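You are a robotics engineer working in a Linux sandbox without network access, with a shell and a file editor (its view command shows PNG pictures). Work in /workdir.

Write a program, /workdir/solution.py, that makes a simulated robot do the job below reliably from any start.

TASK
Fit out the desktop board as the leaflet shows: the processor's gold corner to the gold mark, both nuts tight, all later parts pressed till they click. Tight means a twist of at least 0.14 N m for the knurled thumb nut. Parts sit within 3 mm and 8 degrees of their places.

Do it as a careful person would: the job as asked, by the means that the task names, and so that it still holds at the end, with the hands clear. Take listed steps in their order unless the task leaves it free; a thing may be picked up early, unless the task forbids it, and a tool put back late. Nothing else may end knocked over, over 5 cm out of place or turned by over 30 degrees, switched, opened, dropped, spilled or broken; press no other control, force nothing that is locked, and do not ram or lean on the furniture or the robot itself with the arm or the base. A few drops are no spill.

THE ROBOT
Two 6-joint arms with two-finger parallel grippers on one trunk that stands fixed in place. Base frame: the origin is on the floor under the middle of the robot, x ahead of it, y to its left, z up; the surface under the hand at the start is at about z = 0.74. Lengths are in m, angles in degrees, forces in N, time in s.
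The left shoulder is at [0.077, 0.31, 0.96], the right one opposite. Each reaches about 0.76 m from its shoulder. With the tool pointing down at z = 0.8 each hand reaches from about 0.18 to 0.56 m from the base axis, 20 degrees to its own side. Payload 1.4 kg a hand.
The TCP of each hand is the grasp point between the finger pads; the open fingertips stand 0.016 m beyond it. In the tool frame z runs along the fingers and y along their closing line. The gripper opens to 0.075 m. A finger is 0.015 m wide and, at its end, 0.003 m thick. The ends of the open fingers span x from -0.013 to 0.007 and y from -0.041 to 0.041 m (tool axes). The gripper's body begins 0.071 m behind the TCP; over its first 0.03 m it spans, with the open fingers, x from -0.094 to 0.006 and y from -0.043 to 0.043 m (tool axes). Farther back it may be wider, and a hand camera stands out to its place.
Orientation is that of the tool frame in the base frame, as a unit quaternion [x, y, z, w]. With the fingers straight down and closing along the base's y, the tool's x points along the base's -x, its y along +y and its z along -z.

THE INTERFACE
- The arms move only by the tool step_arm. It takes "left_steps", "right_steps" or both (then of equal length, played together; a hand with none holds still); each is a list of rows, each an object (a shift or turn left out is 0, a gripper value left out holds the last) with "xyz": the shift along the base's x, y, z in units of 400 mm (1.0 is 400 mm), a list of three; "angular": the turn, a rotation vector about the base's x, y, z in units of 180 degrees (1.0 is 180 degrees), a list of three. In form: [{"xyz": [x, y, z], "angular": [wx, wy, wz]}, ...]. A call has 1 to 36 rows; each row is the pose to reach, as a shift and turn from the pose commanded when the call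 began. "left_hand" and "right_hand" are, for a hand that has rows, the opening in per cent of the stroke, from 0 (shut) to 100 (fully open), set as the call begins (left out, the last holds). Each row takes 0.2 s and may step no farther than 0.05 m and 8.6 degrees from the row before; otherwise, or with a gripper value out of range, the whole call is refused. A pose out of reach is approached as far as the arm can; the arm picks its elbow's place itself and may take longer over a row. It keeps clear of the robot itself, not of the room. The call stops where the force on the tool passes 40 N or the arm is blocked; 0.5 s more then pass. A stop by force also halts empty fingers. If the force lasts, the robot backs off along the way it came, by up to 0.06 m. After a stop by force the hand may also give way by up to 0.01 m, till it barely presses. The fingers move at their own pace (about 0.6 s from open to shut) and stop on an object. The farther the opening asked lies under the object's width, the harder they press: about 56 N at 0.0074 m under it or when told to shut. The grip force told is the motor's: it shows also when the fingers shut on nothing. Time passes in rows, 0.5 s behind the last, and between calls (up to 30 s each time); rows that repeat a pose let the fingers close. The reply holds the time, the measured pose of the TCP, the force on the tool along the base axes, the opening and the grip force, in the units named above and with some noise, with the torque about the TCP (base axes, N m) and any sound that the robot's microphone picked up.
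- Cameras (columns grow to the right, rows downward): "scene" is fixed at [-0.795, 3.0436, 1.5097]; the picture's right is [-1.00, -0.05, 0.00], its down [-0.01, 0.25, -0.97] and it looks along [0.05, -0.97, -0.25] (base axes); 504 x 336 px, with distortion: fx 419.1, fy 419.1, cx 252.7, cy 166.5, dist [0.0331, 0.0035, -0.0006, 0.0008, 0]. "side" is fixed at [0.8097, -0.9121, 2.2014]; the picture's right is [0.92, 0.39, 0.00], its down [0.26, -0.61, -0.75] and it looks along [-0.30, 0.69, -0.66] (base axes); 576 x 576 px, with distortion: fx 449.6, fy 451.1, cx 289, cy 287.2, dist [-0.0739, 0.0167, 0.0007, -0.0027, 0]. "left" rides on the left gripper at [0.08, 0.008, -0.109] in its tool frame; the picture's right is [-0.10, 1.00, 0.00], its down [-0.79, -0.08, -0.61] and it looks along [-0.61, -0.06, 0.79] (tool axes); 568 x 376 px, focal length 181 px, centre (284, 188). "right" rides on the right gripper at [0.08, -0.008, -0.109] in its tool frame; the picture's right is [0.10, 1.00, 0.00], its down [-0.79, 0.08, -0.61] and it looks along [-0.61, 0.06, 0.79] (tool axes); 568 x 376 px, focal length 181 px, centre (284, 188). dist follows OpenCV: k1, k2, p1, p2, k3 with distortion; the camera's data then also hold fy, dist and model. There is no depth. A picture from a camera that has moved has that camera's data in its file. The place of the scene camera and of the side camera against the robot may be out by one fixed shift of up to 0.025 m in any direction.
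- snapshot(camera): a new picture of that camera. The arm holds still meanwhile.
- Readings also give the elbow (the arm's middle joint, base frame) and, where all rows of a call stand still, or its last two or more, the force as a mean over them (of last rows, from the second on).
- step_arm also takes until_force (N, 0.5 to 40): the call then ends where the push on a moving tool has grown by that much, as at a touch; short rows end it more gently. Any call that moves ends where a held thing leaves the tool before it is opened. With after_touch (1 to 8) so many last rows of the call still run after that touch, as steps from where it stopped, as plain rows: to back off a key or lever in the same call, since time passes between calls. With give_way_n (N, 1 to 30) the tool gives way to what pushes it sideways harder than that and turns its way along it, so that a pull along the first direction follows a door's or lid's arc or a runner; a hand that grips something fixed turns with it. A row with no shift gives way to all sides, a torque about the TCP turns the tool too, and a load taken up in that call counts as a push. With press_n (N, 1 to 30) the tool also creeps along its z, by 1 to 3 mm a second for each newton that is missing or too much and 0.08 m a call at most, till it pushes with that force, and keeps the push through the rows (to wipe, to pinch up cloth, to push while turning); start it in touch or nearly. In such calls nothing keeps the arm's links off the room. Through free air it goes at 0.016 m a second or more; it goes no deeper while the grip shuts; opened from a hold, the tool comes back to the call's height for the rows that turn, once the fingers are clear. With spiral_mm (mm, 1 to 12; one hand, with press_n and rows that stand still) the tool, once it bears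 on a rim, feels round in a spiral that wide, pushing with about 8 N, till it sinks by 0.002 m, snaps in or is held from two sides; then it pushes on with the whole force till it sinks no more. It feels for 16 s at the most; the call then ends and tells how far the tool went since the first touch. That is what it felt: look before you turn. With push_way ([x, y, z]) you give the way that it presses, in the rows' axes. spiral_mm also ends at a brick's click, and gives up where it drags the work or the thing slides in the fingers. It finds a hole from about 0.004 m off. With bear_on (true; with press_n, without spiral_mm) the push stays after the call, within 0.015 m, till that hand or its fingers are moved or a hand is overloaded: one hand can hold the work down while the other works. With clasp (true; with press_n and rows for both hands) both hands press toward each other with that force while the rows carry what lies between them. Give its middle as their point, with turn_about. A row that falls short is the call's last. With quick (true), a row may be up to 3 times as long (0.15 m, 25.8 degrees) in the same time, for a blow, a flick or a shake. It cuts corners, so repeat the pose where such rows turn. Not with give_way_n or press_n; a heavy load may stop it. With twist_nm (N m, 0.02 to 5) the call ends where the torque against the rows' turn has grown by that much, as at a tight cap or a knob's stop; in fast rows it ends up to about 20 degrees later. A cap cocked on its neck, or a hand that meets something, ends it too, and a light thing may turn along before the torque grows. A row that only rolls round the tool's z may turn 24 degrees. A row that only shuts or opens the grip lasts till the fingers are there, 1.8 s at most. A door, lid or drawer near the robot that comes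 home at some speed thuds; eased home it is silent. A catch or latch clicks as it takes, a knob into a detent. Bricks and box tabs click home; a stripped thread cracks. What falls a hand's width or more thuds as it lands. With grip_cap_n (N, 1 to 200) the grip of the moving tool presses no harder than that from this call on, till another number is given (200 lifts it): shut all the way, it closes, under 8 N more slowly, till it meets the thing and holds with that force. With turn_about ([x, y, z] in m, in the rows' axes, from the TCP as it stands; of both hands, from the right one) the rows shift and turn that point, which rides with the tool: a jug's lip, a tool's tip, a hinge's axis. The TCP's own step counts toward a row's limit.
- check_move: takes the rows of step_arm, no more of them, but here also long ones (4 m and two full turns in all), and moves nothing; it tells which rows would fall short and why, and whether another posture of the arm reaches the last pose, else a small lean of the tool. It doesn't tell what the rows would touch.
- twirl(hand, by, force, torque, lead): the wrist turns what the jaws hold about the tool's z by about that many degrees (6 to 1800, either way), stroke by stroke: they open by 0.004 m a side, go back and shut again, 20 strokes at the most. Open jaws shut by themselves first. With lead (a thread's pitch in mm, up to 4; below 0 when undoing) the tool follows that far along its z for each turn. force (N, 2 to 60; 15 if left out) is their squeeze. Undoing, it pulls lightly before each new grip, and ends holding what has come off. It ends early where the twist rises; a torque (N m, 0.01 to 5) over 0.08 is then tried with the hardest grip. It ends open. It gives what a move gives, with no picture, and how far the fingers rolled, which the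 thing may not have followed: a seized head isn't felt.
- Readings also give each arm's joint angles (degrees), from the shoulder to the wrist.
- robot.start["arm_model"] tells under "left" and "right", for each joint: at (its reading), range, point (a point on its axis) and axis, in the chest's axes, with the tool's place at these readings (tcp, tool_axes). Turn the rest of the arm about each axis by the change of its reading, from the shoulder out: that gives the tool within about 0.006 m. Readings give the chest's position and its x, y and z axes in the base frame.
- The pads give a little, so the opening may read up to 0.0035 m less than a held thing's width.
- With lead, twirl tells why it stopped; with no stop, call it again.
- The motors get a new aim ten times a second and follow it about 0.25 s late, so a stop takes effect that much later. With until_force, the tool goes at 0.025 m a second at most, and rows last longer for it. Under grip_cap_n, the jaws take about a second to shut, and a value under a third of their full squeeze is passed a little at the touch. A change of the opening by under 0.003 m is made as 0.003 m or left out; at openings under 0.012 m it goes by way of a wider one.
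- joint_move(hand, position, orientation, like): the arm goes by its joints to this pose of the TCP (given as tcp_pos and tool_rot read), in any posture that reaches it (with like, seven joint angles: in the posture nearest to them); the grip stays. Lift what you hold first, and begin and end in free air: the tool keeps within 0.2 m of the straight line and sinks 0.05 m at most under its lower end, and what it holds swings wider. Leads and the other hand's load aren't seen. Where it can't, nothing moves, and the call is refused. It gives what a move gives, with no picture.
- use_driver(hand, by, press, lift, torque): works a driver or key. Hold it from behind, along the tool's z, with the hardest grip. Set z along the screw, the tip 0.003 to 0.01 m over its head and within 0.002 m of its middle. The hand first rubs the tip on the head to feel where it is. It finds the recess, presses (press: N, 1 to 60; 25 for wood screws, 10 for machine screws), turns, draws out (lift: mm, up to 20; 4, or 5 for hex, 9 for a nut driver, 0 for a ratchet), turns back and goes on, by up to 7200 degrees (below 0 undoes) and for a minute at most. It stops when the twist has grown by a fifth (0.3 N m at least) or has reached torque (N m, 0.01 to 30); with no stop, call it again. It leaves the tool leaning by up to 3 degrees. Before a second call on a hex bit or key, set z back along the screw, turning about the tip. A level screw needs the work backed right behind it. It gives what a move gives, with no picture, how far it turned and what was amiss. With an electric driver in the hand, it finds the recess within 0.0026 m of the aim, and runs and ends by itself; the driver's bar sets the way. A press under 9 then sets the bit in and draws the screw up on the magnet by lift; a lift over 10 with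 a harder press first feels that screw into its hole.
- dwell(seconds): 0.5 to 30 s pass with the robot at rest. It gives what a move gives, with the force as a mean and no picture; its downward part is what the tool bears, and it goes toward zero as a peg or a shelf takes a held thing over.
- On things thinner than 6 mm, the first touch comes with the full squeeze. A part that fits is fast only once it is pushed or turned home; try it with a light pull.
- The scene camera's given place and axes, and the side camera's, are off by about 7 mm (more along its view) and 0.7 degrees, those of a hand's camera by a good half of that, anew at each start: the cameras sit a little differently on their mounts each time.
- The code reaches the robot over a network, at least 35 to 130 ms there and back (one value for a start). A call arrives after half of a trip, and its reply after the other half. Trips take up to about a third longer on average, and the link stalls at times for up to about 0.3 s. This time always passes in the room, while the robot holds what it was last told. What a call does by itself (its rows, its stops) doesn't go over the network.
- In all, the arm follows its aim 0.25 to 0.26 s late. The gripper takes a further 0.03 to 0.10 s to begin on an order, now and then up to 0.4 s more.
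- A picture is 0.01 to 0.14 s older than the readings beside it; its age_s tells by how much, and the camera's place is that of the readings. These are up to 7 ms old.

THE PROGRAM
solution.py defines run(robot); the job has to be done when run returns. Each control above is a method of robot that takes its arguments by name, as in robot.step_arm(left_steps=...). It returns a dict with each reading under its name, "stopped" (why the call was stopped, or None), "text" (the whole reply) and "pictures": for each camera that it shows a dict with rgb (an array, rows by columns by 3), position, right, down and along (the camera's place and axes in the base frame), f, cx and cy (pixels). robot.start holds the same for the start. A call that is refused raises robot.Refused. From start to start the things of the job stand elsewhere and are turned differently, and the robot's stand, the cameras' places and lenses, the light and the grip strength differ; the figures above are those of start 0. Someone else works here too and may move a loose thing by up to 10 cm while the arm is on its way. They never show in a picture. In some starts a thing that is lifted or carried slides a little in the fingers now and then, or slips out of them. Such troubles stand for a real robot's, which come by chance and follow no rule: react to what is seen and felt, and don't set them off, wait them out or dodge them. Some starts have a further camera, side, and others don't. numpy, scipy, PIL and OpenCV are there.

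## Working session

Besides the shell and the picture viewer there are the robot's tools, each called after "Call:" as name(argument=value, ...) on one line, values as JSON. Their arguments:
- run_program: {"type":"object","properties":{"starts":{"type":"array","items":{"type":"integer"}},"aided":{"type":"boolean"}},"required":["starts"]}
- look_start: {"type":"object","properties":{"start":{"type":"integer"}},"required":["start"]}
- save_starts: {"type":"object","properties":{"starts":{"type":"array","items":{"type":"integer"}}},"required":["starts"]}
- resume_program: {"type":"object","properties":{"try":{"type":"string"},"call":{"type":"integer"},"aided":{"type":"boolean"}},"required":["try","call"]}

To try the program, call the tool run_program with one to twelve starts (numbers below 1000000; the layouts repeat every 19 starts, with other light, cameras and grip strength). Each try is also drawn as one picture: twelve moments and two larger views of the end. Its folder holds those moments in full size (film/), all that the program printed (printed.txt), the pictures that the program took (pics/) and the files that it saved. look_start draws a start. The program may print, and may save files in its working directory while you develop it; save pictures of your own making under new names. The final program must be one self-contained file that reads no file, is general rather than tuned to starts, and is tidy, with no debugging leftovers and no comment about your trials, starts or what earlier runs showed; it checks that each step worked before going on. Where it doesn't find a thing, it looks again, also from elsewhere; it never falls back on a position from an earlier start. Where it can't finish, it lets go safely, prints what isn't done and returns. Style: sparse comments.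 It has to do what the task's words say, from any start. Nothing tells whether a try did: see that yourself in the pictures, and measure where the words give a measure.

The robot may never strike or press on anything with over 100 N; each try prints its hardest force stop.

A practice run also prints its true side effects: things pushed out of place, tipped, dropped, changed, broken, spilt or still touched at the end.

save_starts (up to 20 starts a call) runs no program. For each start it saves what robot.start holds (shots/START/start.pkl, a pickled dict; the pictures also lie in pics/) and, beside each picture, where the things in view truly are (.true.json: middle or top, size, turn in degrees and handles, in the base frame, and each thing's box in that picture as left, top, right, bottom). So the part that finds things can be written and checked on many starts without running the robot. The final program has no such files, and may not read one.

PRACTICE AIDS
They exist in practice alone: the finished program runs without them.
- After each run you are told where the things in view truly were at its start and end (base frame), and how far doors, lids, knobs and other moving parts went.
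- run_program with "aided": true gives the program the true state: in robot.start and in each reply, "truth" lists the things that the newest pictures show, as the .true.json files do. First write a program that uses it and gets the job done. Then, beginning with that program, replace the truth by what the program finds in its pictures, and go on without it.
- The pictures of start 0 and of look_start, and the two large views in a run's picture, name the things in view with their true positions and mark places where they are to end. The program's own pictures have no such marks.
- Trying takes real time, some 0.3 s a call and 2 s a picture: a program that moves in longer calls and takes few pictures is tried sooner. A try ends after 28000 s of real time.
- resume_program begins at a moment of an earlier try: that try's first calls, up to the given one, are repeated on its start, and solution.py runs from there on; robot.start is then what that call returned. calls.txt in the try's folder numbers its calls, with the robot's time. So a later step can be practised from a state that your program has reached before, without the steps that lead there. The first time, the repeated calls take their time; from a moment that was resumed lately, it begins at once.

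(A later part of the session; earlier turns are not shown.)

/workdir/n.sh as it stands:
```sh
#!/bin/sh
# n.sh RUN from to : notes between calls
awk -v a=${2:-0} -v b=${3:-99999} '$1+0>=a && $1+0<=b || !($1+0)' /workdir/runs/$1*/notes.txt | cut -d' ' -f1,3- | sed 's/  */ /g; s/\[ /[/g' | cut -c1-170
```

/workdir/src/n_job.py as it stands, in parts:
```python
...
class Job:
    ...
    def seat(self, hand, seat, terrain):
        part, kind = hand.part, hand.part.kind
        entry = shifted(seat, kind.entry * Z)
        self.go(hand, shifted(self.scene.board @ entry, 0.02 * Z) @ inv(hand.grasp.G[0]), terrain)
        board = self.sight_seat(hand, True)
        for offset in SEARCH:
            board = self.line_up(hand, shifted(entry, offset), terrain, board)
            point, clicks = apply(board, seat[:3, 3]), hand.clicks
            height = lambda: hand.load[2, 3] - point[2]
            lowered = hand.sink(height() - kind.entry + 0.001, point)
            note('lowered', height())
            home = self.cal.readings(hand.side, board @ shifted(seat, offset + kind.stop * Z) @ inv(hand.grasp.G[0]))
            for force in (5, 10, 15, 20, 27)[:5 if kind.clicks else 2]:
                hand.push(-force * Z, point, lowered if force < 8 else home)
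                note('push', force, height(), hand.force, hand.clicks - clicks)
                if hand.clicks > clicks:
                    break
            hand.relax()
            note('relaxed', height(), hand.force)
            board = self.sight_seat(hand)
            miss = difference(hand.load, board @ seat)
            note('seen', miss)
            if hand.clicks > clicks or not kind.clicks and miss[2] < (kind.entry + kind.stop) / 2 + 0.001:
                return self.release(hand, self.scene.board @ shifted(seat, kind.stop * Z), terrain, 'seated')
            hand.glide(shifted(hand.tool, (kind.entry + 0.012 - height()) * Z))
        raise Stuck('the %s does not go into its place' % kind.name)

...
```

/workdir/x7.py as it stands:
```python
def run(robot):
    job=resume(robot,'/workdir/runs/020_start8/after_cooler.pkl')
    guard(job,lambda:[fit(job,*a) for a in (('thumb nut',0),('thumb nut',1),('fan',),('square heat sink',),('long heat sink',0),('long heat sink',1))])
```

```bash
cd /workdir && cat src/c_models.py src/d_track.py
```

```text
# ---------------------------------------------------------------- the board and its parts

WHITE, BLACK, SLIT = (185, 185, 178), (52, 52, 54), (40, 40, 40)
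SILVER, STEEL, GREY = (165, 168, 170), (130, 132, 136), (92, 94, 100)
GOLD, RED, GREEN = (190, 150, 60), (175, 58, 55), (65, 130, 88)
BLUE, MAT, PINK, WOOD = (48, 76, 130), (65, 104, 131), (190, 152, 162), (190, 162, 115)
GROUNDS = np.float32([MAT, PINK, WOOD])
TABLE_Z, BOARD_Z = 0.74, 0.754
SOCKET = (-48, -15)
STUDS = ((-48, 43), (-48, -73))


def rim(at, inner, wall, height, colour, gap=0):
    x, y = np.divide(inner, 2)
    solids = [box(2 * (x + wall), (s * y, s * (y + wall)), height, colour, at) for s in (1, -1)]
    runs = [(gap / 2, y), (-y, -gap / 2)] if gap else [(-y, y)]
    return solids + [box((s * x, s * (x + wall)), run, height, colour, at) for s in (1, -1) for run in runs]


def tray(at, inner, wall, floor, height, colour, gap=0):
    return rim(at, inner, wall, (0, height), colour, gap) + [box(*inner, (0, floor), colour, at)]


def slot(at, outer, height, colour, wall=2.3):
    return [box(*outer, (0, height), colour, at),
            box(*np.subtract(outer, 2 * wall), (0, height + 0.03), np.multiply(colour, 0.3), at, False)]


def board_solids():
    solids = [box(244, 244, (-1.6, 0), BLUE), box(255, 255, (-14, -8.7), BLACK), box(23, 299, (-14, -10.5), BLACK)]
    solids += [disc((0, y), 9, (-11, -7.2), WHITE) for y in (-139.7, 139.7)]
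    solids += [disc((x, y), 6, (0, 1.5), SILVER, hard=False) for x in (-116, 116) for y in (-116, 116)]
    solids += tray(SOCKET, (40.5, 40.5), 3, 3, 5.7, WHITE, 20) + tray((62, 38), (36.6, 36.6), 1.9, 1.5, 4, BLACK, 20)
    solids += tray((14, -20), (22.6, 80.7), 1.9, 2, 9, BLACK, 34) + [box(22, (22.3, 27.5), (0, 5.5), WHITE, (14, 0))]
    solids += tray((104, 102), (12.8, 12.8), 2, 1, 4.3, WHITE)
    for y in (18, -48):
        solids += tray((-109, y), (14.6, 56.6), 1.8, 1, 3.5, BLACK, 26)
    for at, length in (((58, -14), 27.4), ((54, -70), 31.4), ((62, 98), 19.4), ((104, 66), 19.4), ((108, -50), 89.4)):
        solids += slot(at, (7.4, length), 6.2, WHITE, 1.8)
    solids += slot((18, 50), (8.1, 24.3), 8.5, BLACK, 2)
    for y, colour in ((106, WHITE), (96, BLACK), (86, WHITE), (76, BLACK)):
        solids += slot((-42, y), (138.2, 7.5), 6, colour, 2.4)
        solids += [box(5, 7.5, (0, 10.6), colour, (-42 + x, y)) for x in (-71.6, 71.6)]
    for at in STUDS:
        solids += [disc(at, 9, (0, 13.8), STEEL), disc(at, 5, (13.8, 31.5), SILVER)]
    for x, length, height in ((-16, 24, 27.6), (-46, 22, 15.6), (-72, 18, 29.6), (-96, 18, 25.6)):
        solids.append(box(length, 22, (0, height), SILVER, (x, -111)))
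    for k in range(10):
        at = (-93.5, 38 - 13 * k)
        solids += [disc(at, 6.1, (0, 6.8), SILVER, sides=8), disc(at, 4.2, (0, 6.85), (160, 70, 75), 2, False, 8)]
    return solids + [prism([(-85, 28.5), (-85, 16), (-72.5, 16)], 2, (0, 0.05), GOLD, False)]


BOARD = Model(board_solids())


FOAMS = {'network card': ((3, -36), (38, 61), 27), 'wireless module': ((-61, -36), (17, 36), 23),
         'start button': ((-104, -74), (16, 28), 15), 'security module': ((-123, -18), (16, 28), 15),
         'clock cell': ((75, -80), (12, 24), 20), 'video card': ((144, 0), (22, 110), 86)}


def rack_solids():
    solids = [box(318, 212, (0, 5), PINK)] + [box(150, 20, (5, 11), PINK, (-75, y)) for y in (34, 80)]
    for at, size, length in FOAMS.values():
        solids += [box(*size, (5, 11), PINK, at), box(2.8, length, (5, 11.03), SLIT, at, False)]
    return solids


RACK, PAD = Model(rack_solids()), Model([box(150, 212, (0, 5), PINK)])
LEAFLET = Model([box((-2, 150), 426, (0, 300), WHITE)])


def processor():
    return [box(40, 40, (0, 3), (55, 80, 62)), box(36.8, 36.8, (3, 7), (175, 176, 177)),
            prism([(-17, 17), (-5, 17), (-17, 5)], 2, (3, 7.03), GOLD, False)]


def socket_frame():
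    return [box((s * 23.5, s * 37), 58, (0, 8), RED) for s in (1, -1)] + [
        box(47, (s * 23.5, s * 29), (0, 8), RED) for s in (1, -1)]


def cooler():
    solids = [box(58, 58, (7.6, 30), STEEL), box(12.7, 116, (4, 7), GREY), box(38, 38, (0, 7.6), BLACK)]
    for y in (-58, 58):
        solids += [disc((0, y), 16, (4, 7), GREY), disc((0, y), 5.6, (4, 7.03), (40, 60, 80), hard=False)]
    return solids + rim((0, 0), (58.4, 58.4), 1.8, (27, 33.5), (70, 72, 76), 30)


def nut():
    return [disc((0, 0), 19.6, (6.8, 24), BLACK, sides=16), disc((0, 0), 13.5, (0, 6.8), BLACK),
            disc((0, 0), 4.6, (0, 24.03), (15, 15, 15), hard=False)]


def fan():
    return [box(58, 58, (0, 14.7), BLACK), disc((0, 0), 55, (0, 14.72), (38, 38, 38), 2, False, 20),
            disc((0, 0), 18, (0, 14.8), (230, 160, 110), 2, False, 16)] + [
        disc((x, y), 4, (0, 15), SILVER, 2, False, 8) for x in (-24.5, 24.5) for y in (-24.5, 24.5)]


def square_sink():
    places = np.linspace(-16.4, 16.4, 7)
    return [box(36, 36, (0, 4), np.multiply(GOLD, 0.5))] + [
        box(3.2, 3.2, (4, 15), np.multiply(GOLD, 0.8), (x, y)) for x in places for y in places]


def long_sink():
    return [box(14, 56, (0, 9.7), GREY)] + [box(14, 1.1, (9.7, 24), GREY, (0, y)) for y in np.linspace(-27.45, 27.45, 14)]


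def cell():
    return [disc((0, 10), 20, 3.2, SILVER, axis=0, sides=20)]


def drive():
    return [box(22, 80, (0, 2), (40, 90, 55)), box(21, (35, 40), (0, 2.05), GOLD, hard=False),
            box(18.3, (-36.4, 32.2), (2, 3.5), (215, 215, 215)), box((5.4, 9.15), (-36.4, 32.2), (2, 3.53), (40, 80, 150), hard=False)]


def drive_sink():
    return [box(22, 80, (0, 11), (42, 66, 116))]


def memory():
    return [box(133, 7, (4.4, 34), RED), box((31, 62), 7.4, (29, 34.2), (200, 200, 200), hard=False),
            box((-66, 8), 2, (0, 4.4), GOLD), box((10, 66), 2, (0, 4.4), GOLD)]


def module(width, length, top, tongue, colour):
    return [box(width, length, (5, top), colour), box(2.2, tongue, (0, 5), GOLD)]


def wireless():
    return module(9, 30, 32, 22, SILVER) + [disc((0, y), 4, (32, 35), GOLD, sides=8) for y in (-8, 8)]


def start_button():
    return module(12.5, 20, 20, 14, (210, 170, 30)) + [disc((0, 0), 11, (20, 22), BLACK)]


def security():
    return module(8, 18, 24, 14, (110, 70, 150))


def buzzer():
    return [disc((0, 0), 12, (0, 16), BLACK, sides=16), disc((0, 0), 2.5, (0, 16.1), SILVER, 2, False, 8)]


def network_card():
    return [box(2, (-38, 26), (5, 52), GREEN), box(2, (-13, -6), (0, 5), GOLD), box(2, (-4, 13), (0, 5), GOLD),
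            box((-15, 1), (-40, -38), (7, 54), SILVER)]


def video_card():
    solids = [box(2, (-72, 73), (5, 68), (25, 30, 28)), box((-16, -1), (-68, 72), (9, 65), BLACK),
              box((-16, 1), (-73.2, -72), (6, 70), SILVER), box((-12, -4), (-55, 60), (10, 65.1), (60, 170, 80), hard=False)]
    return solids + [disc((y, 37), 14, (-16.3, -2), (60, 150, 80), 0, False) for y in (-32, 35)]


FINGER = ((14.6, -7, 0.05, 2.7), (-12.2, -30.5, 0.85, 7.5), (-54, -67.6, 3.5, 24.7), (-62, -75, 3.8, 25))


def fingers(opening):
    """Both fingers in the tool frame, from sections that give z, the back's x, and the inner and outer y."""
    sections = [[((back, 5.5), s * (opening / MM / 2 + np.array([inner, outer])), z) for z, back, inner, outer in FINGER]
                for s in (1, -1)]
    return Model([taper(a, b, BLACK) for finger in sections for a, b in zip(finger, finger[1:])])


def palm(opening):
    """The gripper's body, the fingers' sliders and the wrist."""
    return Model([box((-94, 6), 88, (-101, -71), BLACK), box((-80, 6), opening / MM + 52, (-76, -60), BLACK),
                  box((-70, 14), 76, (-90, -76), BLACK), disc((-44, 0), 76, (-166, -100), BLACK)])


CAMERA_CASE = Model([box((66, 108), 46, (-140, -100), BLACK), box((0, 80), 24, (-170, -125), BLACK)])


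# ---------------------------------------------------------------- fitting a model to pictures

class View:
    """One picture of a hand camera with the state of its arm."""

    def __init__(self, side, rgb, q, lag, opening):
        self.side, self.pixels, self.q, self.lag, self.opening = side, rgb, q, lag, opening
        self.camera = self.tool = self.doubt = self.board = self.other = self.backdrop = self.strange = None
        self.hand = []
        self.gain = np.ones(3, np.float32)
        self.blocked = np.zeros((HEIGHT, WIDTH), np.uint8)

    def crop(self, frame):
        return self.pixels[frame[1]:frame[3], frame[0]:frame[2]].astype(np.float32) / self.gain


def sample(image, points):
    flat = points.reshape(len(points), -1, 2).astype(np.float32)
    values = cv2.remap(image, flat[..., 0], flat[..., 1], cv2.INTER_LINEAR, borderMode=cv2.BORDER_REPLICATE)
    return values.reshape(points.shape[:-1] + image.shape[2:])


def surroundings(real, cover, scale=1.0):
    """The picture with the covered pixels filled in from around them."""
    known = cv2.erode((cover < 0.01).astype(np.float32), np.ones((2 * int(scale + 1) + 1,) * 2))
    total, weight = 1e-6 * real.mean((0, 1)), 1e-6
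    for sigma, share in ((2.5 * scale, 1), (8 * scale, 0.02)):
        total = total + share * blur(real * known[..., None], sigma)
        weight = weight + share * blur(known, sigma)[..., None]
    return total / weight


def tint(colours, face, zoom, behind, real, usable):
    """Draws the face colours toward those in the picture."""
    rows = face.ravel()
    fine = lambda image: cv2.resize(image, face.shape[::-1], interpolation=cv2.INTER_NEAREST)
    area = np.bincount(rows, fine(usable.astype(np.float32)).ravel(), len(colours))[:, None] / zoom ** 2
    fitted = colours.copy()
    for _ in range(3):
        miss = (real - blur(shrink(fitted[face], zoom) + behind, 0.6)) * usable[..., None]
        sums = np.stack([np.bincount(rows, fine(miss[..., c].copy()).ravel(), len(colours)) for c in range(3)], 1)
        fitted[1:] += ((1.3 * sums / zoom ** 2 + 1.5 * (colours - fitted)) / (area + 3))[1:]
    return fitted


class Edges:
    """Points on the visible edges of a model, each with its likeliest offsets in the picture."""

    STEP, HALF = 0.5, 6

    def __init__(self, view, model, T, others, reach, scale=1.0, adapt=False, most=500):
        self.camera, self.count = view.camera, 0
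        frame = window(view.camera, apply(T, model.corners), reach + 6 * scale)
        if min(frame[2] - frame[0], frame[3] - frame[1]) < 8:
            return
        zoom = 3 if (frame[2] - frame[0]) * (frame[3] - frame[1]) < 16000 else 2
        colours, face, near, owner = render([(model, T)] + others, view.camera, frame, zoom)
        real, cover = view.crop(frame), shrink(owner >= 0, zoom)
        behind = (1 - cover)[..., None] * surroundings(real, cover, scale)
        if adapt:
            colours = tint(colours, face, zoom, behind, real, view.blocked[frame[1]:frame[3], frame[0]:frame[2]] == 0)
        expected = blur(shrink(colours[face], zoom) + behind, 0.8 * scale)
        real = blur(real, 0.8 * np.sqrt(scale ** 2 - 0.6))
        kernel = np.ones((2 * zoom + 1,) * 2)
        own, rest = [cv2.dilate(near * mask, kernel)[zoom // 2::zoom, zoom // 2::zoom] for mask in (owner == 0, owner > 0)]
        usable = (own > 0) & (rest < own * 1.002) & (view.blocked[frame[1]:frame[3], frame[0]:frame[2]] == 0)
        usable[:3], usable[-3:], usable[:, :3], usable[:, -3:] = False, False, False, False
        at, normals = self.strongest(expected, usable, scale, most)
        self.count = len(at)
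        if self.count:
            self.pixels, self.normals, self.scale = at + frame[:2], normals, scale
            depth = 1 / own[at[:, 1].astype(int), at[:, 0].astype(int)]
            self.points = apply(inv(T), view.camera[:3, 3] + rays(view.camera, self.pixels) * depth[:, None])
            self.match(expected, real, at, reach)

    @staticmethod
    def strongest(image, usable, scale, most):
        gx, gy = [cv2.Scharr(image, cv2.CV_32F, *d) / 32 for d in ((1, 0), (0, 1))]
        xx, yy, xy = (gx * gx).sum(2), (gy * gy).sum(2), (gx * gy).sum(2)
        strength = np.sqrt(xx + yy) * scale / np.sqrt(image.mean(2) + 20)
        v, u = np.nonzero(usable & (strength > 0.55))
        at = np.c_[u, v].astype(float)
        if not len(at):
            return at, at
        angle = 0.5 * np.arctan2(2 * xy[v, u], xx[v, u] - yy[v, u])
        normals = np.c_[np.cos(angle), np.sin(angle)]
        keep = np.flatnonzero((strength[v, u] >= sample(strength, at + normals)) &
                              (strength[v, u] >= sample(strength, at - normals)))
        keep = np.random.default_rng(0).permutation(keep)[:most]
        return at[keep], normals[keep]

    def match(self, expected, real, at, reach):
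        step = self.STEP * self.scale
        n = int(np.ceil(reach / step)) + 1
        along = self.normals[:, ::-1] * (1, -1) * self.scale

        def profiles(image, half):
            line = at[:, None] + self.normals[:, None] * (np.arange(-half, half + 1) * step)[:, None]
            return sum(sample(image, line + k * along[:, None]) for k in (-1, 0, 1)) / 3

        weights = np.exp(-0.5 * (np.arange(-self.HALF, self.HALF + 1) / 3.2) ** 2).astype(np.float32)
        weights /= weights.sum()
        want = profiles(expected, self.HALF).transpose(0, 2, 1)
        seen = np.lib.stride_tricks.sliding_window_view(profiles(real, self.HALF + n), len(weights), 1)
        want, seen = want - (want @ weights)[..., None], seen - (seen @ weights)[..., None]
        power = ((want ** 2) @ weights).sum(1)[:, None]
        score = np.einsum('nck,nsck->ns', want * weights, seen) / np.sqrt(
            power * (((seen ** 2) @ weights).sum(2) + 0.06 * power + 6))
        left, middle, right = score[:, :-2], score[:, 1:-1], score[:, 2:]
        peaks = np.where((middle >= left) & (middle > right), middle, 0)
        offsets = (np.arange(1 - n, n) + 0.5 * (right - left) / np.maximum(2 * middle - left - right, 1e-6)) * step
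        best = np.argsort(-peaks, 1)[:, :3]
        self.offsets = np.take_along_axis(offsets, best, 1)
        self.quality = np.clip((np.take_along_axis(peaks, best, 1) - 0.4) / 0.5, 0, 1) ** 2

    def linearise(self, T):
        """Present offsets of the points, and their change with a step of the model."""
        world = apply(T, self.points)
        local = (world - self.camera[:3, 3]) @ self.camera[:3, :3]
        ray = local[:, :2] / local[:, 2:]
        slope = np.c_[self.normals, -(self.normals * ray).sum(1)] * FOCAL / local[:, 2:] @ self.camera[:3, :3].T
        offsets = ((ray * FOCAL + CENTRE - self.pixels) * self.normals).sum(1)
        return offsets, np.c_[slope, np.cross(world - T[:3, 3], slope)]


class Fit:
    """The pose that best fits the edges, its covariance, and the share of edges that agree."""

    def __init__(self, model, prior, covariance, views, others=(), rounds=(1, 1), start=None, most=500):
        self.T, self.covariance = (prior if start is None else start), covariance
        self.information, self.share, self.count = np.zeros((6, 6)), 0.0, 0
        precision = np.linalg.inv(covariance)
        for k, scale in enumerate(rounds):
            reach = scale * (6 if k == 0 or scale > 1 else 3)
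            sets = [Edges(v, model, self.T, list(others(v) if callable(others) else others), reach, scale,
                          scale == 1 and (k > 0 or len(rounds) == 1), most) for v in views]
            sets = [e for e in sets if e.count]
            if not sets:
                return
            self.solve(sets, prior, precision, scale, reach / 2)

    def solve(self, sets, prior, precision, scale, width):
        offsets, quality = np.vstack([e.offsets for e in sets]), np.vstack([e.quality for e in sets])
        for sigma in np.r_[np.geomspace(width, 0.45 * scale, 6), [0.45 * scale] * 2]:
            now, J = [np.concatenate(a) for a in zip(*[e.linearise(self.T) for e in sets])]
            error = offsets - now[:, None]
            likely = quality * np.exp(-0.5 * (error / sigma) ** 2)
            likely /= likely.sum(1, keepdims=True) + 0.15
            weight = likely.sum(1)
            noise = (2.2 * sigma) ** 2
            self.information = (J.T * weight) @ J / noise
            self.covariance = np.linalg.inv(self.information + precision)
            pull = J.T @ (likely * error).sum(1) / noise + precision @ difference(prior, self.T)
            self.T = moved(self.T, self.covariance @ pull)
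        self.share, self.count = weight.mean() * 1.15, weight.sum()

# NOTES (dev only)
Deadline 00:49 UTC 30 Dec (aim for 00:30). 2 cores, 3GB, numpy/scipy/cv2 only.
```

```bash
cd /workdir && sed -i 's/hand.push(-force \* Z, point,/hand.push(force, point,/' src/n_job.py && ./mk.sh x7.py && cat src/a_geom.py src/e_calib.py
```

```text
"""Fits out the desktop board with two arms, guided by the two hand cameras."""
import itertools
import re

import cv2
import numpy as np
from scipy.optimize import linprog
from scipy.spatial.transform import Rotation

MM = 1e-3
DEG = np.pi / 180
SIDE = {'left': 1, 'right': -1}
OTHER = {'left': 'right', 'right': 'left'}
X, Y, Z = np.eye(3)


# ---------------------------------------------------------------- geometry

def turn(axis, angle):
    """Rotation matrices about a coordinate axis, for one angle or an array of them."""
    c, s = np.cos(angle), np.sin(angle)
    R = np.zeros(np.shape(angle) + (3, 3))
    i, j = (axis + 1) % 3, (axis + 2) % 3
    R[..., axis, axis], R[..., i, i], R[..., j, j], R[..., j, i], R[..., i, j] = 1, c, c, s, -s
    return R


def rx(angle):
    return turn(0, angle)


def ry(angle):
    return turn(1, angle)


def rz(angle):
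    return turn(2, angle)


def pose(R=np.eye(3), p=(0, 0, 0)):
    T = np.zeros(np.broadcast_shapes(np.shape(R)[:-2], np.shape(p)[:-1]) + (4, 4))
    T[..., :3, :3], T[..., :3, 3], T[..., 3, 3] = R, p, 1
    return T


def inv(T):
    R = np.swapaxes(T[..., :3, :3], -1, -2)
    return pose(R, -(R @ T[..., :3, 3:])[..., 0])


def apply(T, points):
    return points @ np.swapaxes(T[..., :3, :3], -1, -2) + T[..., None, :3, 3].reshape(
        T.shape[:-2] + (1,) * (np.ndim(points) > 1) + (3,))


def rotvec(R):
    return Rotation.from_matrix(R).as_rotvec()


def rotmat(w):
    return Rotation.from_rotvec(w).as_matrix()


def moved(T, step):
    """T shifted by step[:3] and turned by step[3:] about its own origin, in the outer axes."""
    return pose(rotmat(step[3:]) @ T[:3, :3], T[:3, 3] + step[:3])


def shifted(T, shift):
    return pose(T[..., :3, :3], T[..., :3, 3] + shift)


def difference(A, B):
    """The step for which moved(B, step) is A."""
    return np.r_[A[:3, 3] - B[:3, 3], rotvec(A[:3, :3] @ B[:3, :3].T)]


def norm(v):
    return np.linalg.norm(v, axis=-1)


def spread(shift, angle):
    """A diagonal pose covariance from standard deviations in mm and degrees."""
    return np.diag(np.r_[np.ones(3) * shift * MM, np.ones(3) * angle * DEG] ** 2)


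# ---------------------------------------------------------------- arm kinematics

TOOL = np.array([[0., 0, 1], [0, 1, 0], [-1, 0, 0]])
AXES = (2, 1, 1, 1, 2, 0)
LINKS = np.array([(0.02, 0, 0), (0, 0, 0.264), (0.245, 0, 0.06), (0.074, 0, 0), (0, 0, 0), (0.1663, 0, -0.044)])
LOW = np.array([-140, -88, -60, -88, -88, -118]) * DEG
HIGH = np.array([140, 118, 85, 88, 88, 118]) * DEG
RAKE = ry(-0.95 * DEG)


def shoulder(side):
    return np.array([0.06, 0.3 * SIDE[side], 0.96])


def chain(side, q):
    """Tool pose, joint origins and joint axes, for one set of joint angles or an array of them."""
    p, R, origins, axes = shoulder(side) + 0 * q[..., :3], RAKE, [], []
    for j in range(6):
        R = R @ turn(AXES[j], q[..., j])
        origins.append(p)
        axes.append(R[..., AXES[j]])
        p = p + R @ LINKS[j]
    return pose(R @ TOOL, p), np.stack(origins, -2), np.stack(axes, -2)


def fk(side, q):
    return chain(side, q)[0]


def told_pose(side, q):
    """The tool's pose as the robot reckons it, which leaves out the rake of the arm's base."""
    T = fk(side, q)
    return pose(RAKE.T @ T[..., :3, :3], shoulder(side) + (T[..., :3, 3] - shoulder(side)) @ RAKE)


def jacobian(side, q, point=None):
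    T, origins, axes = chain(side, q)
    return np.vstack([np.cross(axes, (T[:3, 3] if point is None else point) - origins).T, axes.T])


def ik(side, T, error=np.zeros(6)):
    """Joint angles, and how far their readings are from the nearest limit, which is negative out of reach."""
    R = RAKE.T @ T[..., :3, :3] @ TOOL.T
    w = (T[..., :3, 3] - shoulder(side)) @ RAKE - R @ LINKS[5]
    base = np.arctan2(w[..., 1], w[..., 0])
    R = rz(-base) @ R
    pitch = np.arctan2(-R[..., 2, 0], R[..., 0, 0])
    x = np.hypot(w[..., 0], w[..., 1]) - LINKS[0, 0] - LINKS[3, 0] * np.cos(pitch)
    z = w[..., 2] + LINKS[3, 0] * np.sin(pitch)
    a, b = norm(LINKS[1]), norm(LINKS[2])
    cosine = (x * x + z * z - a * a - b * b) / (2 * a * b)
    bend = np.arccos(np.clip(cosine, -1, 1))
    upper = np.arctan2(x, z) - np.arctan2(b * np.sin(bend), a + b * np.cos(bend))
    straight = np.arctan2(LINKS[2, 0], LINKS[2, 2])
    elbow = bend - straight
    q = np.stack([base, upper, elbow, pitch - upper - elbow, np.arcsin(np.clip(R[..., 1, 0], -1, 1)),
                  np.arctan2(-R[..., 1, 2], R[..., 1, 1])], -1)
    room = np.minimum(q - error - LOW, HIGH + error - q)
    room[..., 2] = np.minimum(np.cos(LOW[2] + error[2] + straight) - cosine, HIGH[2] + error[2] - elbow)
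    return q, room.min(-1)


def pointing(yaw=0.0, tilt=0.0, roll=0.0):
    """Tool axes: fingers down, leaned by tilt toward the heading yaw, and rolled."""
    return rz(yaw) @ ry(-tilt) @ np.diag([-1., 1, -1]) @ rz(roll)


def weight_torque(side, q):
    T, origins, axes = chain(side, q)
    centres = np.array([origins[1:3].mean(0), origins[2:4].mean(0), 0.3 * origins[3] + 0.7 * origins[4],
                        apply(T, np.array([-0.044, 0, -0.15])), apply(T, np.array([-0.035, 0, -0.09]))])
    weights = -9.81 * np.array([1.4, 1.0, 0.45, 0.4, 0.65])[:, None] * Z
    return np.array([axes[j] @ np.cross(centres - origins[j], weights)[max(0, j - 1):].sum(0) for j in range(6)])


# ---------------------------------------------------------------- calibration of the arms

def carry(offset):
    """Maps a step about one point to the same motion about a point offset from it."""
    A = np.broadcast_to(np.eye(6), offset.shape[:-1] + (6, 6)).copy()
    A[..., :3, 3:] = np.cross(offset[..., None, :], np.eye(3))
    return A


class Calibration:
    """Joint errors, the arms' bases, the camera mounts and the board's pose, fitted to all sightings so far.

    A joint's error is an offset plus terms in its load, its backlash and its angle."""

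    JOINT_MEAN = DEG * np.ravel([[0.03, 0.73, -0.51, -0.3, 0, -0.4], [0, 0.01, 0.18, 0.22, -0.08, -0.03],
                                 [-0.07, -0.06, -0.01, 0.03, -0.06, 0.03], [0.53, -0.04, 0.1, 0.27, -0.76, -0.12],
                                 [-1.14, -0.72, 0.22, -0.29, 0.36, 0], [1.83, 1.33, 0.32, 0.12, 0.87, -0.07]])
    JOINT_SD = DEG * np.ravel([[0.15, 0.2, 0.15, 0.2, 0.2, 0.2], [0.01, 0.01, 0.015, 0.05, 0.1, 0.2], [0.025] * 6,
                               [0.1] * 6, [0.12] * 6, [0.15] * 6])
    # Each row is one cause of error, with its share in the six offsets (degrees) and in the base's place (mm).
    CAUSES = np.array([[0.06, -0.06, 0.24, 2.2, 0, 0, 9.9, -0.8, -0.7], [-0.43, -0.12, 0.06, 0, 1.5, 0, 0, -1.2, 0],
                       [0, 0, 0.04, 0, 0, 2.2, 0.25, -1, 0.3], [0, 0, 0.3, 0, 0, 0, 1.6, 0, 0.4]])
    BASE_MEAN, BASE_SD = np.array([[0.4, 0.8, 1], [0.7, 1, 0.9]]) * MM
    MOUNT_SD = np.r_[0.003, 0.003, 0.007, np.full(3, 0.3 * DEG)]
    BOARD_SD = np.r_[0.1, 0.1, 0.002, 0.05 * DEG, 0.05 * DEG, 8 * DEG]
    JITTER = DEG * np.array([0.08, 0.03, 0.04, 0.08, 0.08, 0.07])
    SIZE = len(JOINT_SD) + 9

    def __init__(self, mounts):
        self.nominal = dict(mounts, board=pose(p=(0.54, -0.05, BOARD_Z)))
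        self.covariance = np.diag(np.r_[np.tile(np.r_[self.JOINT_SD, self.BASE_SD, self.MOUNT_SD], 2), self.BOARD_SD] ** 2)
        for side in SIDE:
            joints, base, _ = self.columns(side)
            causes = np.zeros((len(self.CAUSES), len(self.covariance)))
            causes[:, joints][:, :6], causes[:, base] = self.CAUSES[:, :6] * DEG, self.CAUSES[:, 6:] * MM
            self.covariance += causes.T @ causes
        self.precision = np.linalg.inv(self.covariance)
        self.x = self.prior = np.r_[np.tile(np.r_[self.JOINT_MEAN, self.BASE_MEAN, np.zeros(6)], 2), np.zeros(6)]
        self.sightings = {side: [] for side in SIDE}
        self.fingers = {side: [] for side in SIDE}

    def columns(self, side):
        end = self.SIZE * (1 + (side == 'right'))
        return slice(end - self.SIZE, end - 9), slice(end - 9, end - 6), slice(end - 6, end)

    @staticmethod
    def terms(side, q, lag):
        swing = q - (0, 0.7, 0, 0.3, 0, 0)
        waves = np.sin(swing), 1 - np.cos(swing), np.sin(2 * swing) - 2 * np.sin(swing)
        return np.hstack([np.diag(t) for t in (np.ones(6), weight_torque(side, q), lag, *waves)])

    @property
    def board(self):
        return moved(self.nominal['board'], self.x[-6:])

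    def base(self, side):
        return self.x[self.columns(side)[1]]

    def mount(self, side):
        return self.nominal[side] @ moved(np.eye(4), self.x[self.columns(side)[2]])

    def error(self, side, q, lag=np.zeros(6)):
        return self.terms(side, q, lag) @ self.x[self.columns(side)[0]]

    def tool(self, side, q, lag=np.zeros(6)):
        """Where the tool truly is at these readings."""
        return shifted(fk(side, q + self.error(side, q, lag)), self.base(side))

    def reach(self, side, T):
        """Roughly the readings at which the tool has these poses, and the room to their limits."""
        error = self.error(side, DEG * np.array([0, 45, -20, 40, 0, 0]))
        q, room = ik(side, shifted(T, -self.base(side)), error)
        return q - error, room

    def readings(self, side, T, lag=np.zeros(6)):
        true = q = ik(side, shifted(T, -self.base(side)))[0]
        for _ in range(3):
            q = true - self.error(side, q, lag)
        return q

    def camera_model(self, side, q, terms):
        """Cameras, and how the board's apparent pose depends on the unknowns and on the joints."""
        joints, base, mount = self.columns(side)
        tools, origins, axes = chain(side, q + terms @ self.x[joints])
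        cameras, centre = shifted(tools, self.x[base]) @ self.mount(side), self.board[:3, 3]
        by_joint = np.concatenate([np.cross(axes, centre - self.x[base] - origins), axes], 2).transpose(0, 2, 1)
        axes = np.zeros((len(q), 6, 6))
        axes[:, :3, :3] = axes[:, 3:, 3:] = cameras[:, :3, :3]
        J = np.zeros((len(q), 6, len(self.x)))
        J[..., joints], J[..., mount] = by_joint @ terms, carry(centre - cameras[:, :3, 3]) @ axes
        J[:, :3, base], J[..., -6:] = np.eye(3), -np.eye(6)
        return cameras, J, (by_joint * self.JITTER ** 2) @ by_joint.transpose(0, 2, 1)

    def predict(self, view):
        """Places the view's camera, and tells how uncertain the board's pose is in it."""
        terms = self.terms(view.side, view.q, view.lag)
        cameras, J, jitter = self.camera_model(view.side, view.q[None], terms[None])
        view.camera, view.tool = cameras[0], cameras[0] @ inv(self.mount(view.side))
        return J[0] @ self.covariance @ J[0].T + jitter[0] + spread(0.2, 0.02)

    def add_board(self, view, fit):
        noise = np.linalg.inv(fit.information + np.linalg.inv(spread(30, 20))) + spread(0.15, 0.03)
        self.sightings[view.side].append((view.q, self.terms(view.side, view.q, view.lag), inv(view.camera) @ fit.T, noise))

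    def add_fingers(self, side, seen, information):
        self.fingers[side].append((seen, information))

    def solve(self, rounds=2):
        for _ in range(rounds):
            H, g = self.precision.copy(), self.precision @ (self.x - self.prior)
            for side in SIDE:
                if self.sightings[side]:
                    q, terms, seen, noise = [np.array(a) for a in zip(*self.sightings[side])]
                    cameras, J, jitter = self.camera_model(side, q, terms)
                    boards, board = cameras @ seen, self.board
                    r = np.c_[boards[:, :3, 3] - board[:3, 3], rotvec(boards[:, :3, :3] @ board[:3, :3].T)]
                    W = np.linalg.inv(noise + jitter)
                    if len(r) > 5:
                        W /= 1 + np.einsum('ni,nij,nj->n', r, W, r)[:, None, None] / 20
                    H += np.einsum('nia,nib->ab', J, W @ J)
                    g += np.einsum('nia,nij,nj->a', J, W, r)
                mount, columns = self.mount(side), self.columns(side)[2]
                J = carry(-mount[:3, 3]) @ np.kron(np.eye(2), mount[:3, :3])
                for seen, W in self.fingers[side]:
                    H[columns, columns] += J.T @ W @ J
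                    g[columns] += J.T @ W @ difference(mount @ seen, np.eye(4))
            self.covariance = np.linalg.inv(H)
            self.x = self.x - self.covariance @ g


def ground_map(view, z, corner, size, pitch):
    """The picture as seen from above on the level z, with x along the rows and y down the columns."""
    x, y = np.meshgrid(*[c + np.arange(n) * pitch for c, n in zip(corner, size)])
    points = np.stack([x, y, np.full_like(x, z)], -1)
    pixels = project(view.camera, points)
    seen = ((points - view.camera[:3, 3]) @ view.camera[:3, 2] > 0.01) & (pixels > 0).all(-1)
    seen &= (pixels < (WIDTH - 1, HEIGHT - 1)).all(-1) & (sample(view.blocked, pixels) == 0)
    return sample(view.crop((0, 0, WIDTH, HEIGHT)), pixels), seen


def search_board(view):
    """Rough poses of the board in a picture, the likeliest first."""
    pitch, corner, half = 0.003, np.array([0.25, -0.42]), 50
    image, seen = ground_map(view, BOARD_Z, corner, (210, 250), pitch)
    image[~seen] = np.median(image[seen], 0)
    found = []
    for yaw, size in itertools.product(np.arange(-15, 16, 5) * DEG, (0.9, 1.0, 1.1)):
        above = pose(np.diag([1., -1, -1]), (0, 0, pitch * FOCAL / size))
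        frame = (WIDTH // 2 - half, HEIGHT // 2 - half, WIDTH // 2 + half, HEIGHT // 2 + half)
        colours, face, _, _ = render([(BOARD, pose(rz(yaw)))], above, frame)
        colours[0] = MAT
        score = cv2.matchTemplate(blur(image, 1.2), blur(shrink(colours[face], 2)[::-1], 1.2), cv2.TM_CCOEFF_NORMED)
        _, best, _, at = cv2.minMaxLoc(score)
        centre, eye = np.r_[corner + (np.add(at, half) - 0.5) * pitch, BOARD_Z], view.camera[:3, 3]
        found.append((best, pose(rz(yaw), eye + (centre - eye) / size)))
    return [T for _, T in sorted(found, key=lambda f: -f[0])]
```

Call:
resume_program(try="020_start8", call=141)

```text
start 8: the program ran to its end; ended at 372 s after 108 calls; force stops 0; side effects: desktop nut0 is still touched; picture: runs/030_start8/film.png
truly, at the start (base frame, m): desktop processor middle [0.324, -0.253, 0.756], turned -84.0 degrees; socket frame middle [0.344, -0.379, 0.757], turned -84.0 degrees; finned cooler middle [0.536, -0.275, 0.757], turned -92.0 degrees; knurled thumb nut middle [0.686, -0.194, 0.752], turned 50.0 degrees; knurled thumb nut middle [0.69, -0.238, 0.752], turned -10.0 degrees; cooler fan middle [0.623, -0.277, 0.747], turned 28.0 degrees; red memory stick middle [0.388, 0.341, 0.763], turned -90.0 degrees; red memory stick middle [0.388, 0.295, 0.763], turned -90.0 degrees; stick drive middle [0.405, -0.261, 0.755], turned -84.0 degrees; drive heat sink middle [0.42, -0.37, 0.758], turned -84.0 degrees; long heat sink middle [0.566, -0.425, 0.747], turned 40.0 degrees; long heat sink middle [0.326, 0.063, 0.747], turned -1.0 degrees; square heat sink middle [0.556, 0.361, 0.752], turned 0.0 degrees; twin fan video card middle [0.601, 0.261, 0.781], turned -90.0 degrees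; fast network card middle [0.401, 0.151, 0.748], turned 60.0 degrees; wireless module middle [0.421, 0.391, 0.744], turned -159.0 degrees
truly, at the end (base frame, m): desktop processor middle [0.464, -0.04, 0.76], turned -90.0 degrees; socket frame middle [0.464, -0.04, 0.758], turned -90.0 degrees; finned cooler middle [0.463, -0.04, 0.781], turned 90.0 degrees; knurled thumb nut middle [0.462, 0.017, 0.808], turned 112.0 degrees; knurled thumb nut middle [0.69, -0.238, 0.752], turned -10.0 degrees; cooler fan middle [0.623, -0.277, 0.747], turned 28.0 degrees; red memory stick middle [0.388, 0.341, 0.763], turned -90.0 degrees; red memory stick middle [0.388, 0.295, 0.763], turned -90.0 degrees; stick drive middle [0.405, -0.261, 0.755], turned -84.0 degrees; drive heat sink middle [0.42, -0.37, 0.758], turned -84.0 degrees; long heat sink middle [0.566, -0.425, 0.747], turned 40.0 degrees; long heat sink middle [0.326, 0.063, 0.747], turned -1.0 degrees; square heat sink middle [0.556, 0.361, 0.752], turned 0.0 degrees; clock cell middle [0.542, 0.179, 0.755], turned -90.0 degrees; twin fan video card middle [0.601, 0.261, 0.781], turned -90.0 degrees; fast network card middle [0.401, 0.151, 0.748], turned 60.0 degrees
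EXC Stuck('the thumb nut does not go into its place') [249, 371.7]
```

```bash
cd /workdir && ./n.sh 030 | cut -c1-150 | head -90
```

```text
144 board 0.86 373 [-3.5 -2.7 -0.3 -0.5 -0. 1.1]
144 examine thumb nut ((0.71 84 0.57) (0.95 114 0.56) (0.35 50 0.43) (0.40 63 0.39))
144 pick thumb nut right 0.76 at[679 -196 757] z[0.58 0.28 -0.76] y[-0.43 0.9 -0. ] 19.5mm 35.5mm 25.3mm False
146 board 0.73 316 [0.4 -0.5 0.2 -0.1 -0.5 0.4]
146 again 0.98 117 [2.6 -0.8 1.8 -0.4 0.1 0.3]
147 arrive [5.8 1.1 -3.1]mm
149 board 0.70 306 [-1.3 1.5 -0.8 -0.1 -0.3 0.4]
149 again 0.97 123 [-1.9 1.7 -0.8 0.2 -0.1 -0. ]
150 arrive [0.7 0.6 0.2]mm
151 shut 17.9mm [19.5]mm 50
153 in hand ((0.65 74) (0.67 80)) [2.4 -0.1 2. 0.1 -0.6 -0.1]
153 next [0.14] 0 0.14 False
155 board 0.77 334 [0.3 -3.4 -0.5 -0.4 -0.1 -0.3]
155 board 0.76 332 [0.4 -2.9 -0.3 -0.3 -0.1 -0.3]
155 in hand ((0.58 78) (0.79 114)) [4.5 -0.1 0.3 -0.2 -5.8 0.1]
156 line up [-0.2 0.4]mm 4.0mm
157 board 0.78 339 [0.2 0.3 -0.3 -0.1 -0.2 -0.1]
157 in hand ((0.78 116)) [0.6 -0.1 0.9 0. 3.6 -0.1]
157 line up [0.7 -2.1]mm 2.8mm
158 line up [-1.7 -0.1]mm 3.1mm
159 line up [0. -0.2]mm 4.2mm
160 board 0.75 326 [-0.1 0.2 -0.1 -0.2 -0.3 0. ]
160 in hand ((0.77 127)) [-0.4 0.1 1.6 -0. 2.1 0.3]
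160 line up [0.2 1.1]mm 4.1mm
161 line up [-0.2 -0.1]mm 4.6mm
162 board 0.74 322 [0.2 -0.1 -0.1 -0.1 -0.2 -0. ]
162 in hand ((0.72 114)) [-0.2 -0.1 0.4 -0. 0.3 -0.1]
162 line up [-0.4 -0.8]mm 5.4mm
163 lowered 15.9mm
164 push 5 14.2mm [-1.4 -1.6 5.8] 0
165 push 10 12.0mm [-7. -6.5 14.3] 0
166 relaxed 15.3mm [-1.3 -1.6 1.5]
167 board 0.76 332 [0.2 -0.7 -1.2 -0.3 -0.3 -0. ]
167 in hand ((0.74 111)) [-0.5 -0.2 1. -0.1 0.7 0.1]
167 seen [0.8 0.7 16.2 1.4 0.1 -0.2]
169 line up [-0.2 1.2]mm 4.6mm
170 line up [-0.4 -0.3]mm 4.1mm
171 board 0.74 324 [0.2 -0.2 -0.8 -0.2 -0.3 0. ]
171 in hand ((0.71 98)) [1.5 -0.2 2.1 -0.1 2.2 0. ]
171 line up [0.5 -1.3]mm 1.6mm
172 line up [-0. -1.]mm 3.9mm
173 board 0.77 334 [-0.1 -0.1 -0.2 -0.1 -0.2 -0.1]
173 in hand ((0.78 116)) [1.9 -0.1 1.4 -0.2 1.9 0.1]
173 line up [0.2 -1.8]mm 3.5mm
174 line up [0.6 -0.1]mm 4.1mm
175 board 0.76 330 [-0. 0.1 -0. -0. -0.2 -0.1]
175 in hand ((0.72 117)) [1.4 -0.2 1.6 -0.1 0.3 0.1]
175 line up [0.5 0.2]mm 4.2mm
176 lowered 15.8mm
177 push 5 13.9mm [-3. -0.5 5.9] 0
178 push 10 11.7mm [-6.1 -5.8 14.2] 0
179 relaxed 15.1mm [-0.2 -0.4 1.1]
180 board 0.76 329 [0.2 -1. -1.1 -0.3 -0.2 -0. ]
180 in hand ((0.77 116)) [1.5 -0.1 1.9 -0.1 1.5 0. ]
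180 seen [1.6 1.2 16.1 0.5 -0.4 -0.1]
182 line up [0.2 -0.5]mm 4.1mm
183 board 0.77 336 [-0.3 -0.2 -0.5 -0.1 -0.1 -0. ]
183 in hand ((0.66 105)) [0.7 -0.1 1.6 -0.1 -1.1 0.1]
183 line up [0.6 -0.6]mm 3.9mm
184 line up [-0.5 0.8]mm 2.9mm
185 board 0.76 333 [-0. -0.1 -0.4 -0.1 -0.2 -0. ]
185 in hand ((0.71 115)) [0.8 -0.2 1.4 -0.2 -1.5 0.1]
185 line up [-0.7 0.4]mm 3.0mm
186 line up [0.4 0.7]mm 3.9mm
187 board 0.76 332 [-0.2 0.1 -0.7 -0. -0.1 -0. ]
187 in hand ((0.68 110)) [0.8 -0.2 1.5 -0. -1. 0.1]
187 line up [0.6 0.6]mm 3.9mm
188 lowered 16.7mm
189 push 5 15.0mm [0.2 -1.9 5.1] 0
190 push 10 13.0mm [2.7 0.3 15.9] 0
191 relaxed 16.3mm [-1.6 -1.3 0.4]
192 board 0.71 308 [1. -1.6 -0.9 -0.2 -0.3 -0.1]
192 in hand ((0.71 115)) [0.7 -0.2 1.4 -0.2 -1.5 0.1]
192 seen [3.7 2.2 17. 0.8 -0.6 -0.1]
194 line up [-0.8 -0.3]mm 3.2mm
195 board 0.75 325 [-0.3 -0.1 -0.6 -0.1 -0.1 -0.1]
195 in hand ((0.71 113)) [1.1 -0.1 1.5 0. -0.2 0.1]
195 line up [0.6 -1.8]mm 2.3mm
196 line up [0.6 0.9]mm 4.2mm
197 board 0.72 314 [0.1 0.4 0.4 -0. -0.2 0. ]
197 in hand ((0.76 121)) [1. -0.1 2. -0.2 0.3 0.2]
197 line up [0.7 1.2]mm 3.0mm
198 line up [-0.5 0.7]mm 4.2mm
199 board 0.76 329 [0.1 0.3 -0.4 -0.1 -0.2 0. ]
199 in hand ((0.75 111)) [0.6 -0.1 1.6 -0.2 -1.4 -0. ]
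199 line up [-0.9 0.6]mm 5.5mm
200 line up [0.4 -0.1]mm 3.2mm
201 board 0.75 327 [0.1 -0. -0.3 0.1 -0.1 -0.1]
201 in hand ((0.67 106)) [0.7 -0.1 1.4 -0. -1.5 0. ]
201 line up [0.2 0.1]mm 3.0mm
```

```bash
cd /workdir && cat tools/shots.py; python tools/shots.py 030 4 3 153 155 157 162 167 175 180 192
```

```text
# usage: shots.py RUN cols zoom call[r|f]...   draws noted views with their fitted models
import sys
exec(open('/workdir/tools/base.py').read());exec(open('/workdir/src/z_dev.py').read())
run=glob.glob('runs/%s*'%sys.argv[1])[0];SH,LG=undump(run+'/log.pkl');K={k.name:k for s in leaflet() for k in s}
cols,k=int(sys.argv[2]),float(sys.argv[3]);ims=[];lab=[]
for a in sys.argv[4:]:
    raw=a.endswith('r');full=a.endswith('f');n=int(a.rstrip('rf'))
    for c,name,v,show in SH:
        if c==n:
            th=[(K[m[0]].model if m else BOARD,T) for m,T in show]
            if full or not th: fr=(0,0,568,376);z=1
            else:
                px=project(v['camera'],apply(th[0][1],th[0][0].middle));h=int(210/k);u,w=int(np.clip(px[0],h,568-h)),int(np.clip(px[1],h,376-h));fr=(u-h,w-h,u+h,w+h);z=int(k)
            ims.append(outline(v['pixels'],[] if raw else th[:1],v['camera'],fr,z));lab.append('%d %s'%(c,name));break
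sheet(ims,cols,'v/a.png',1,lab)
```

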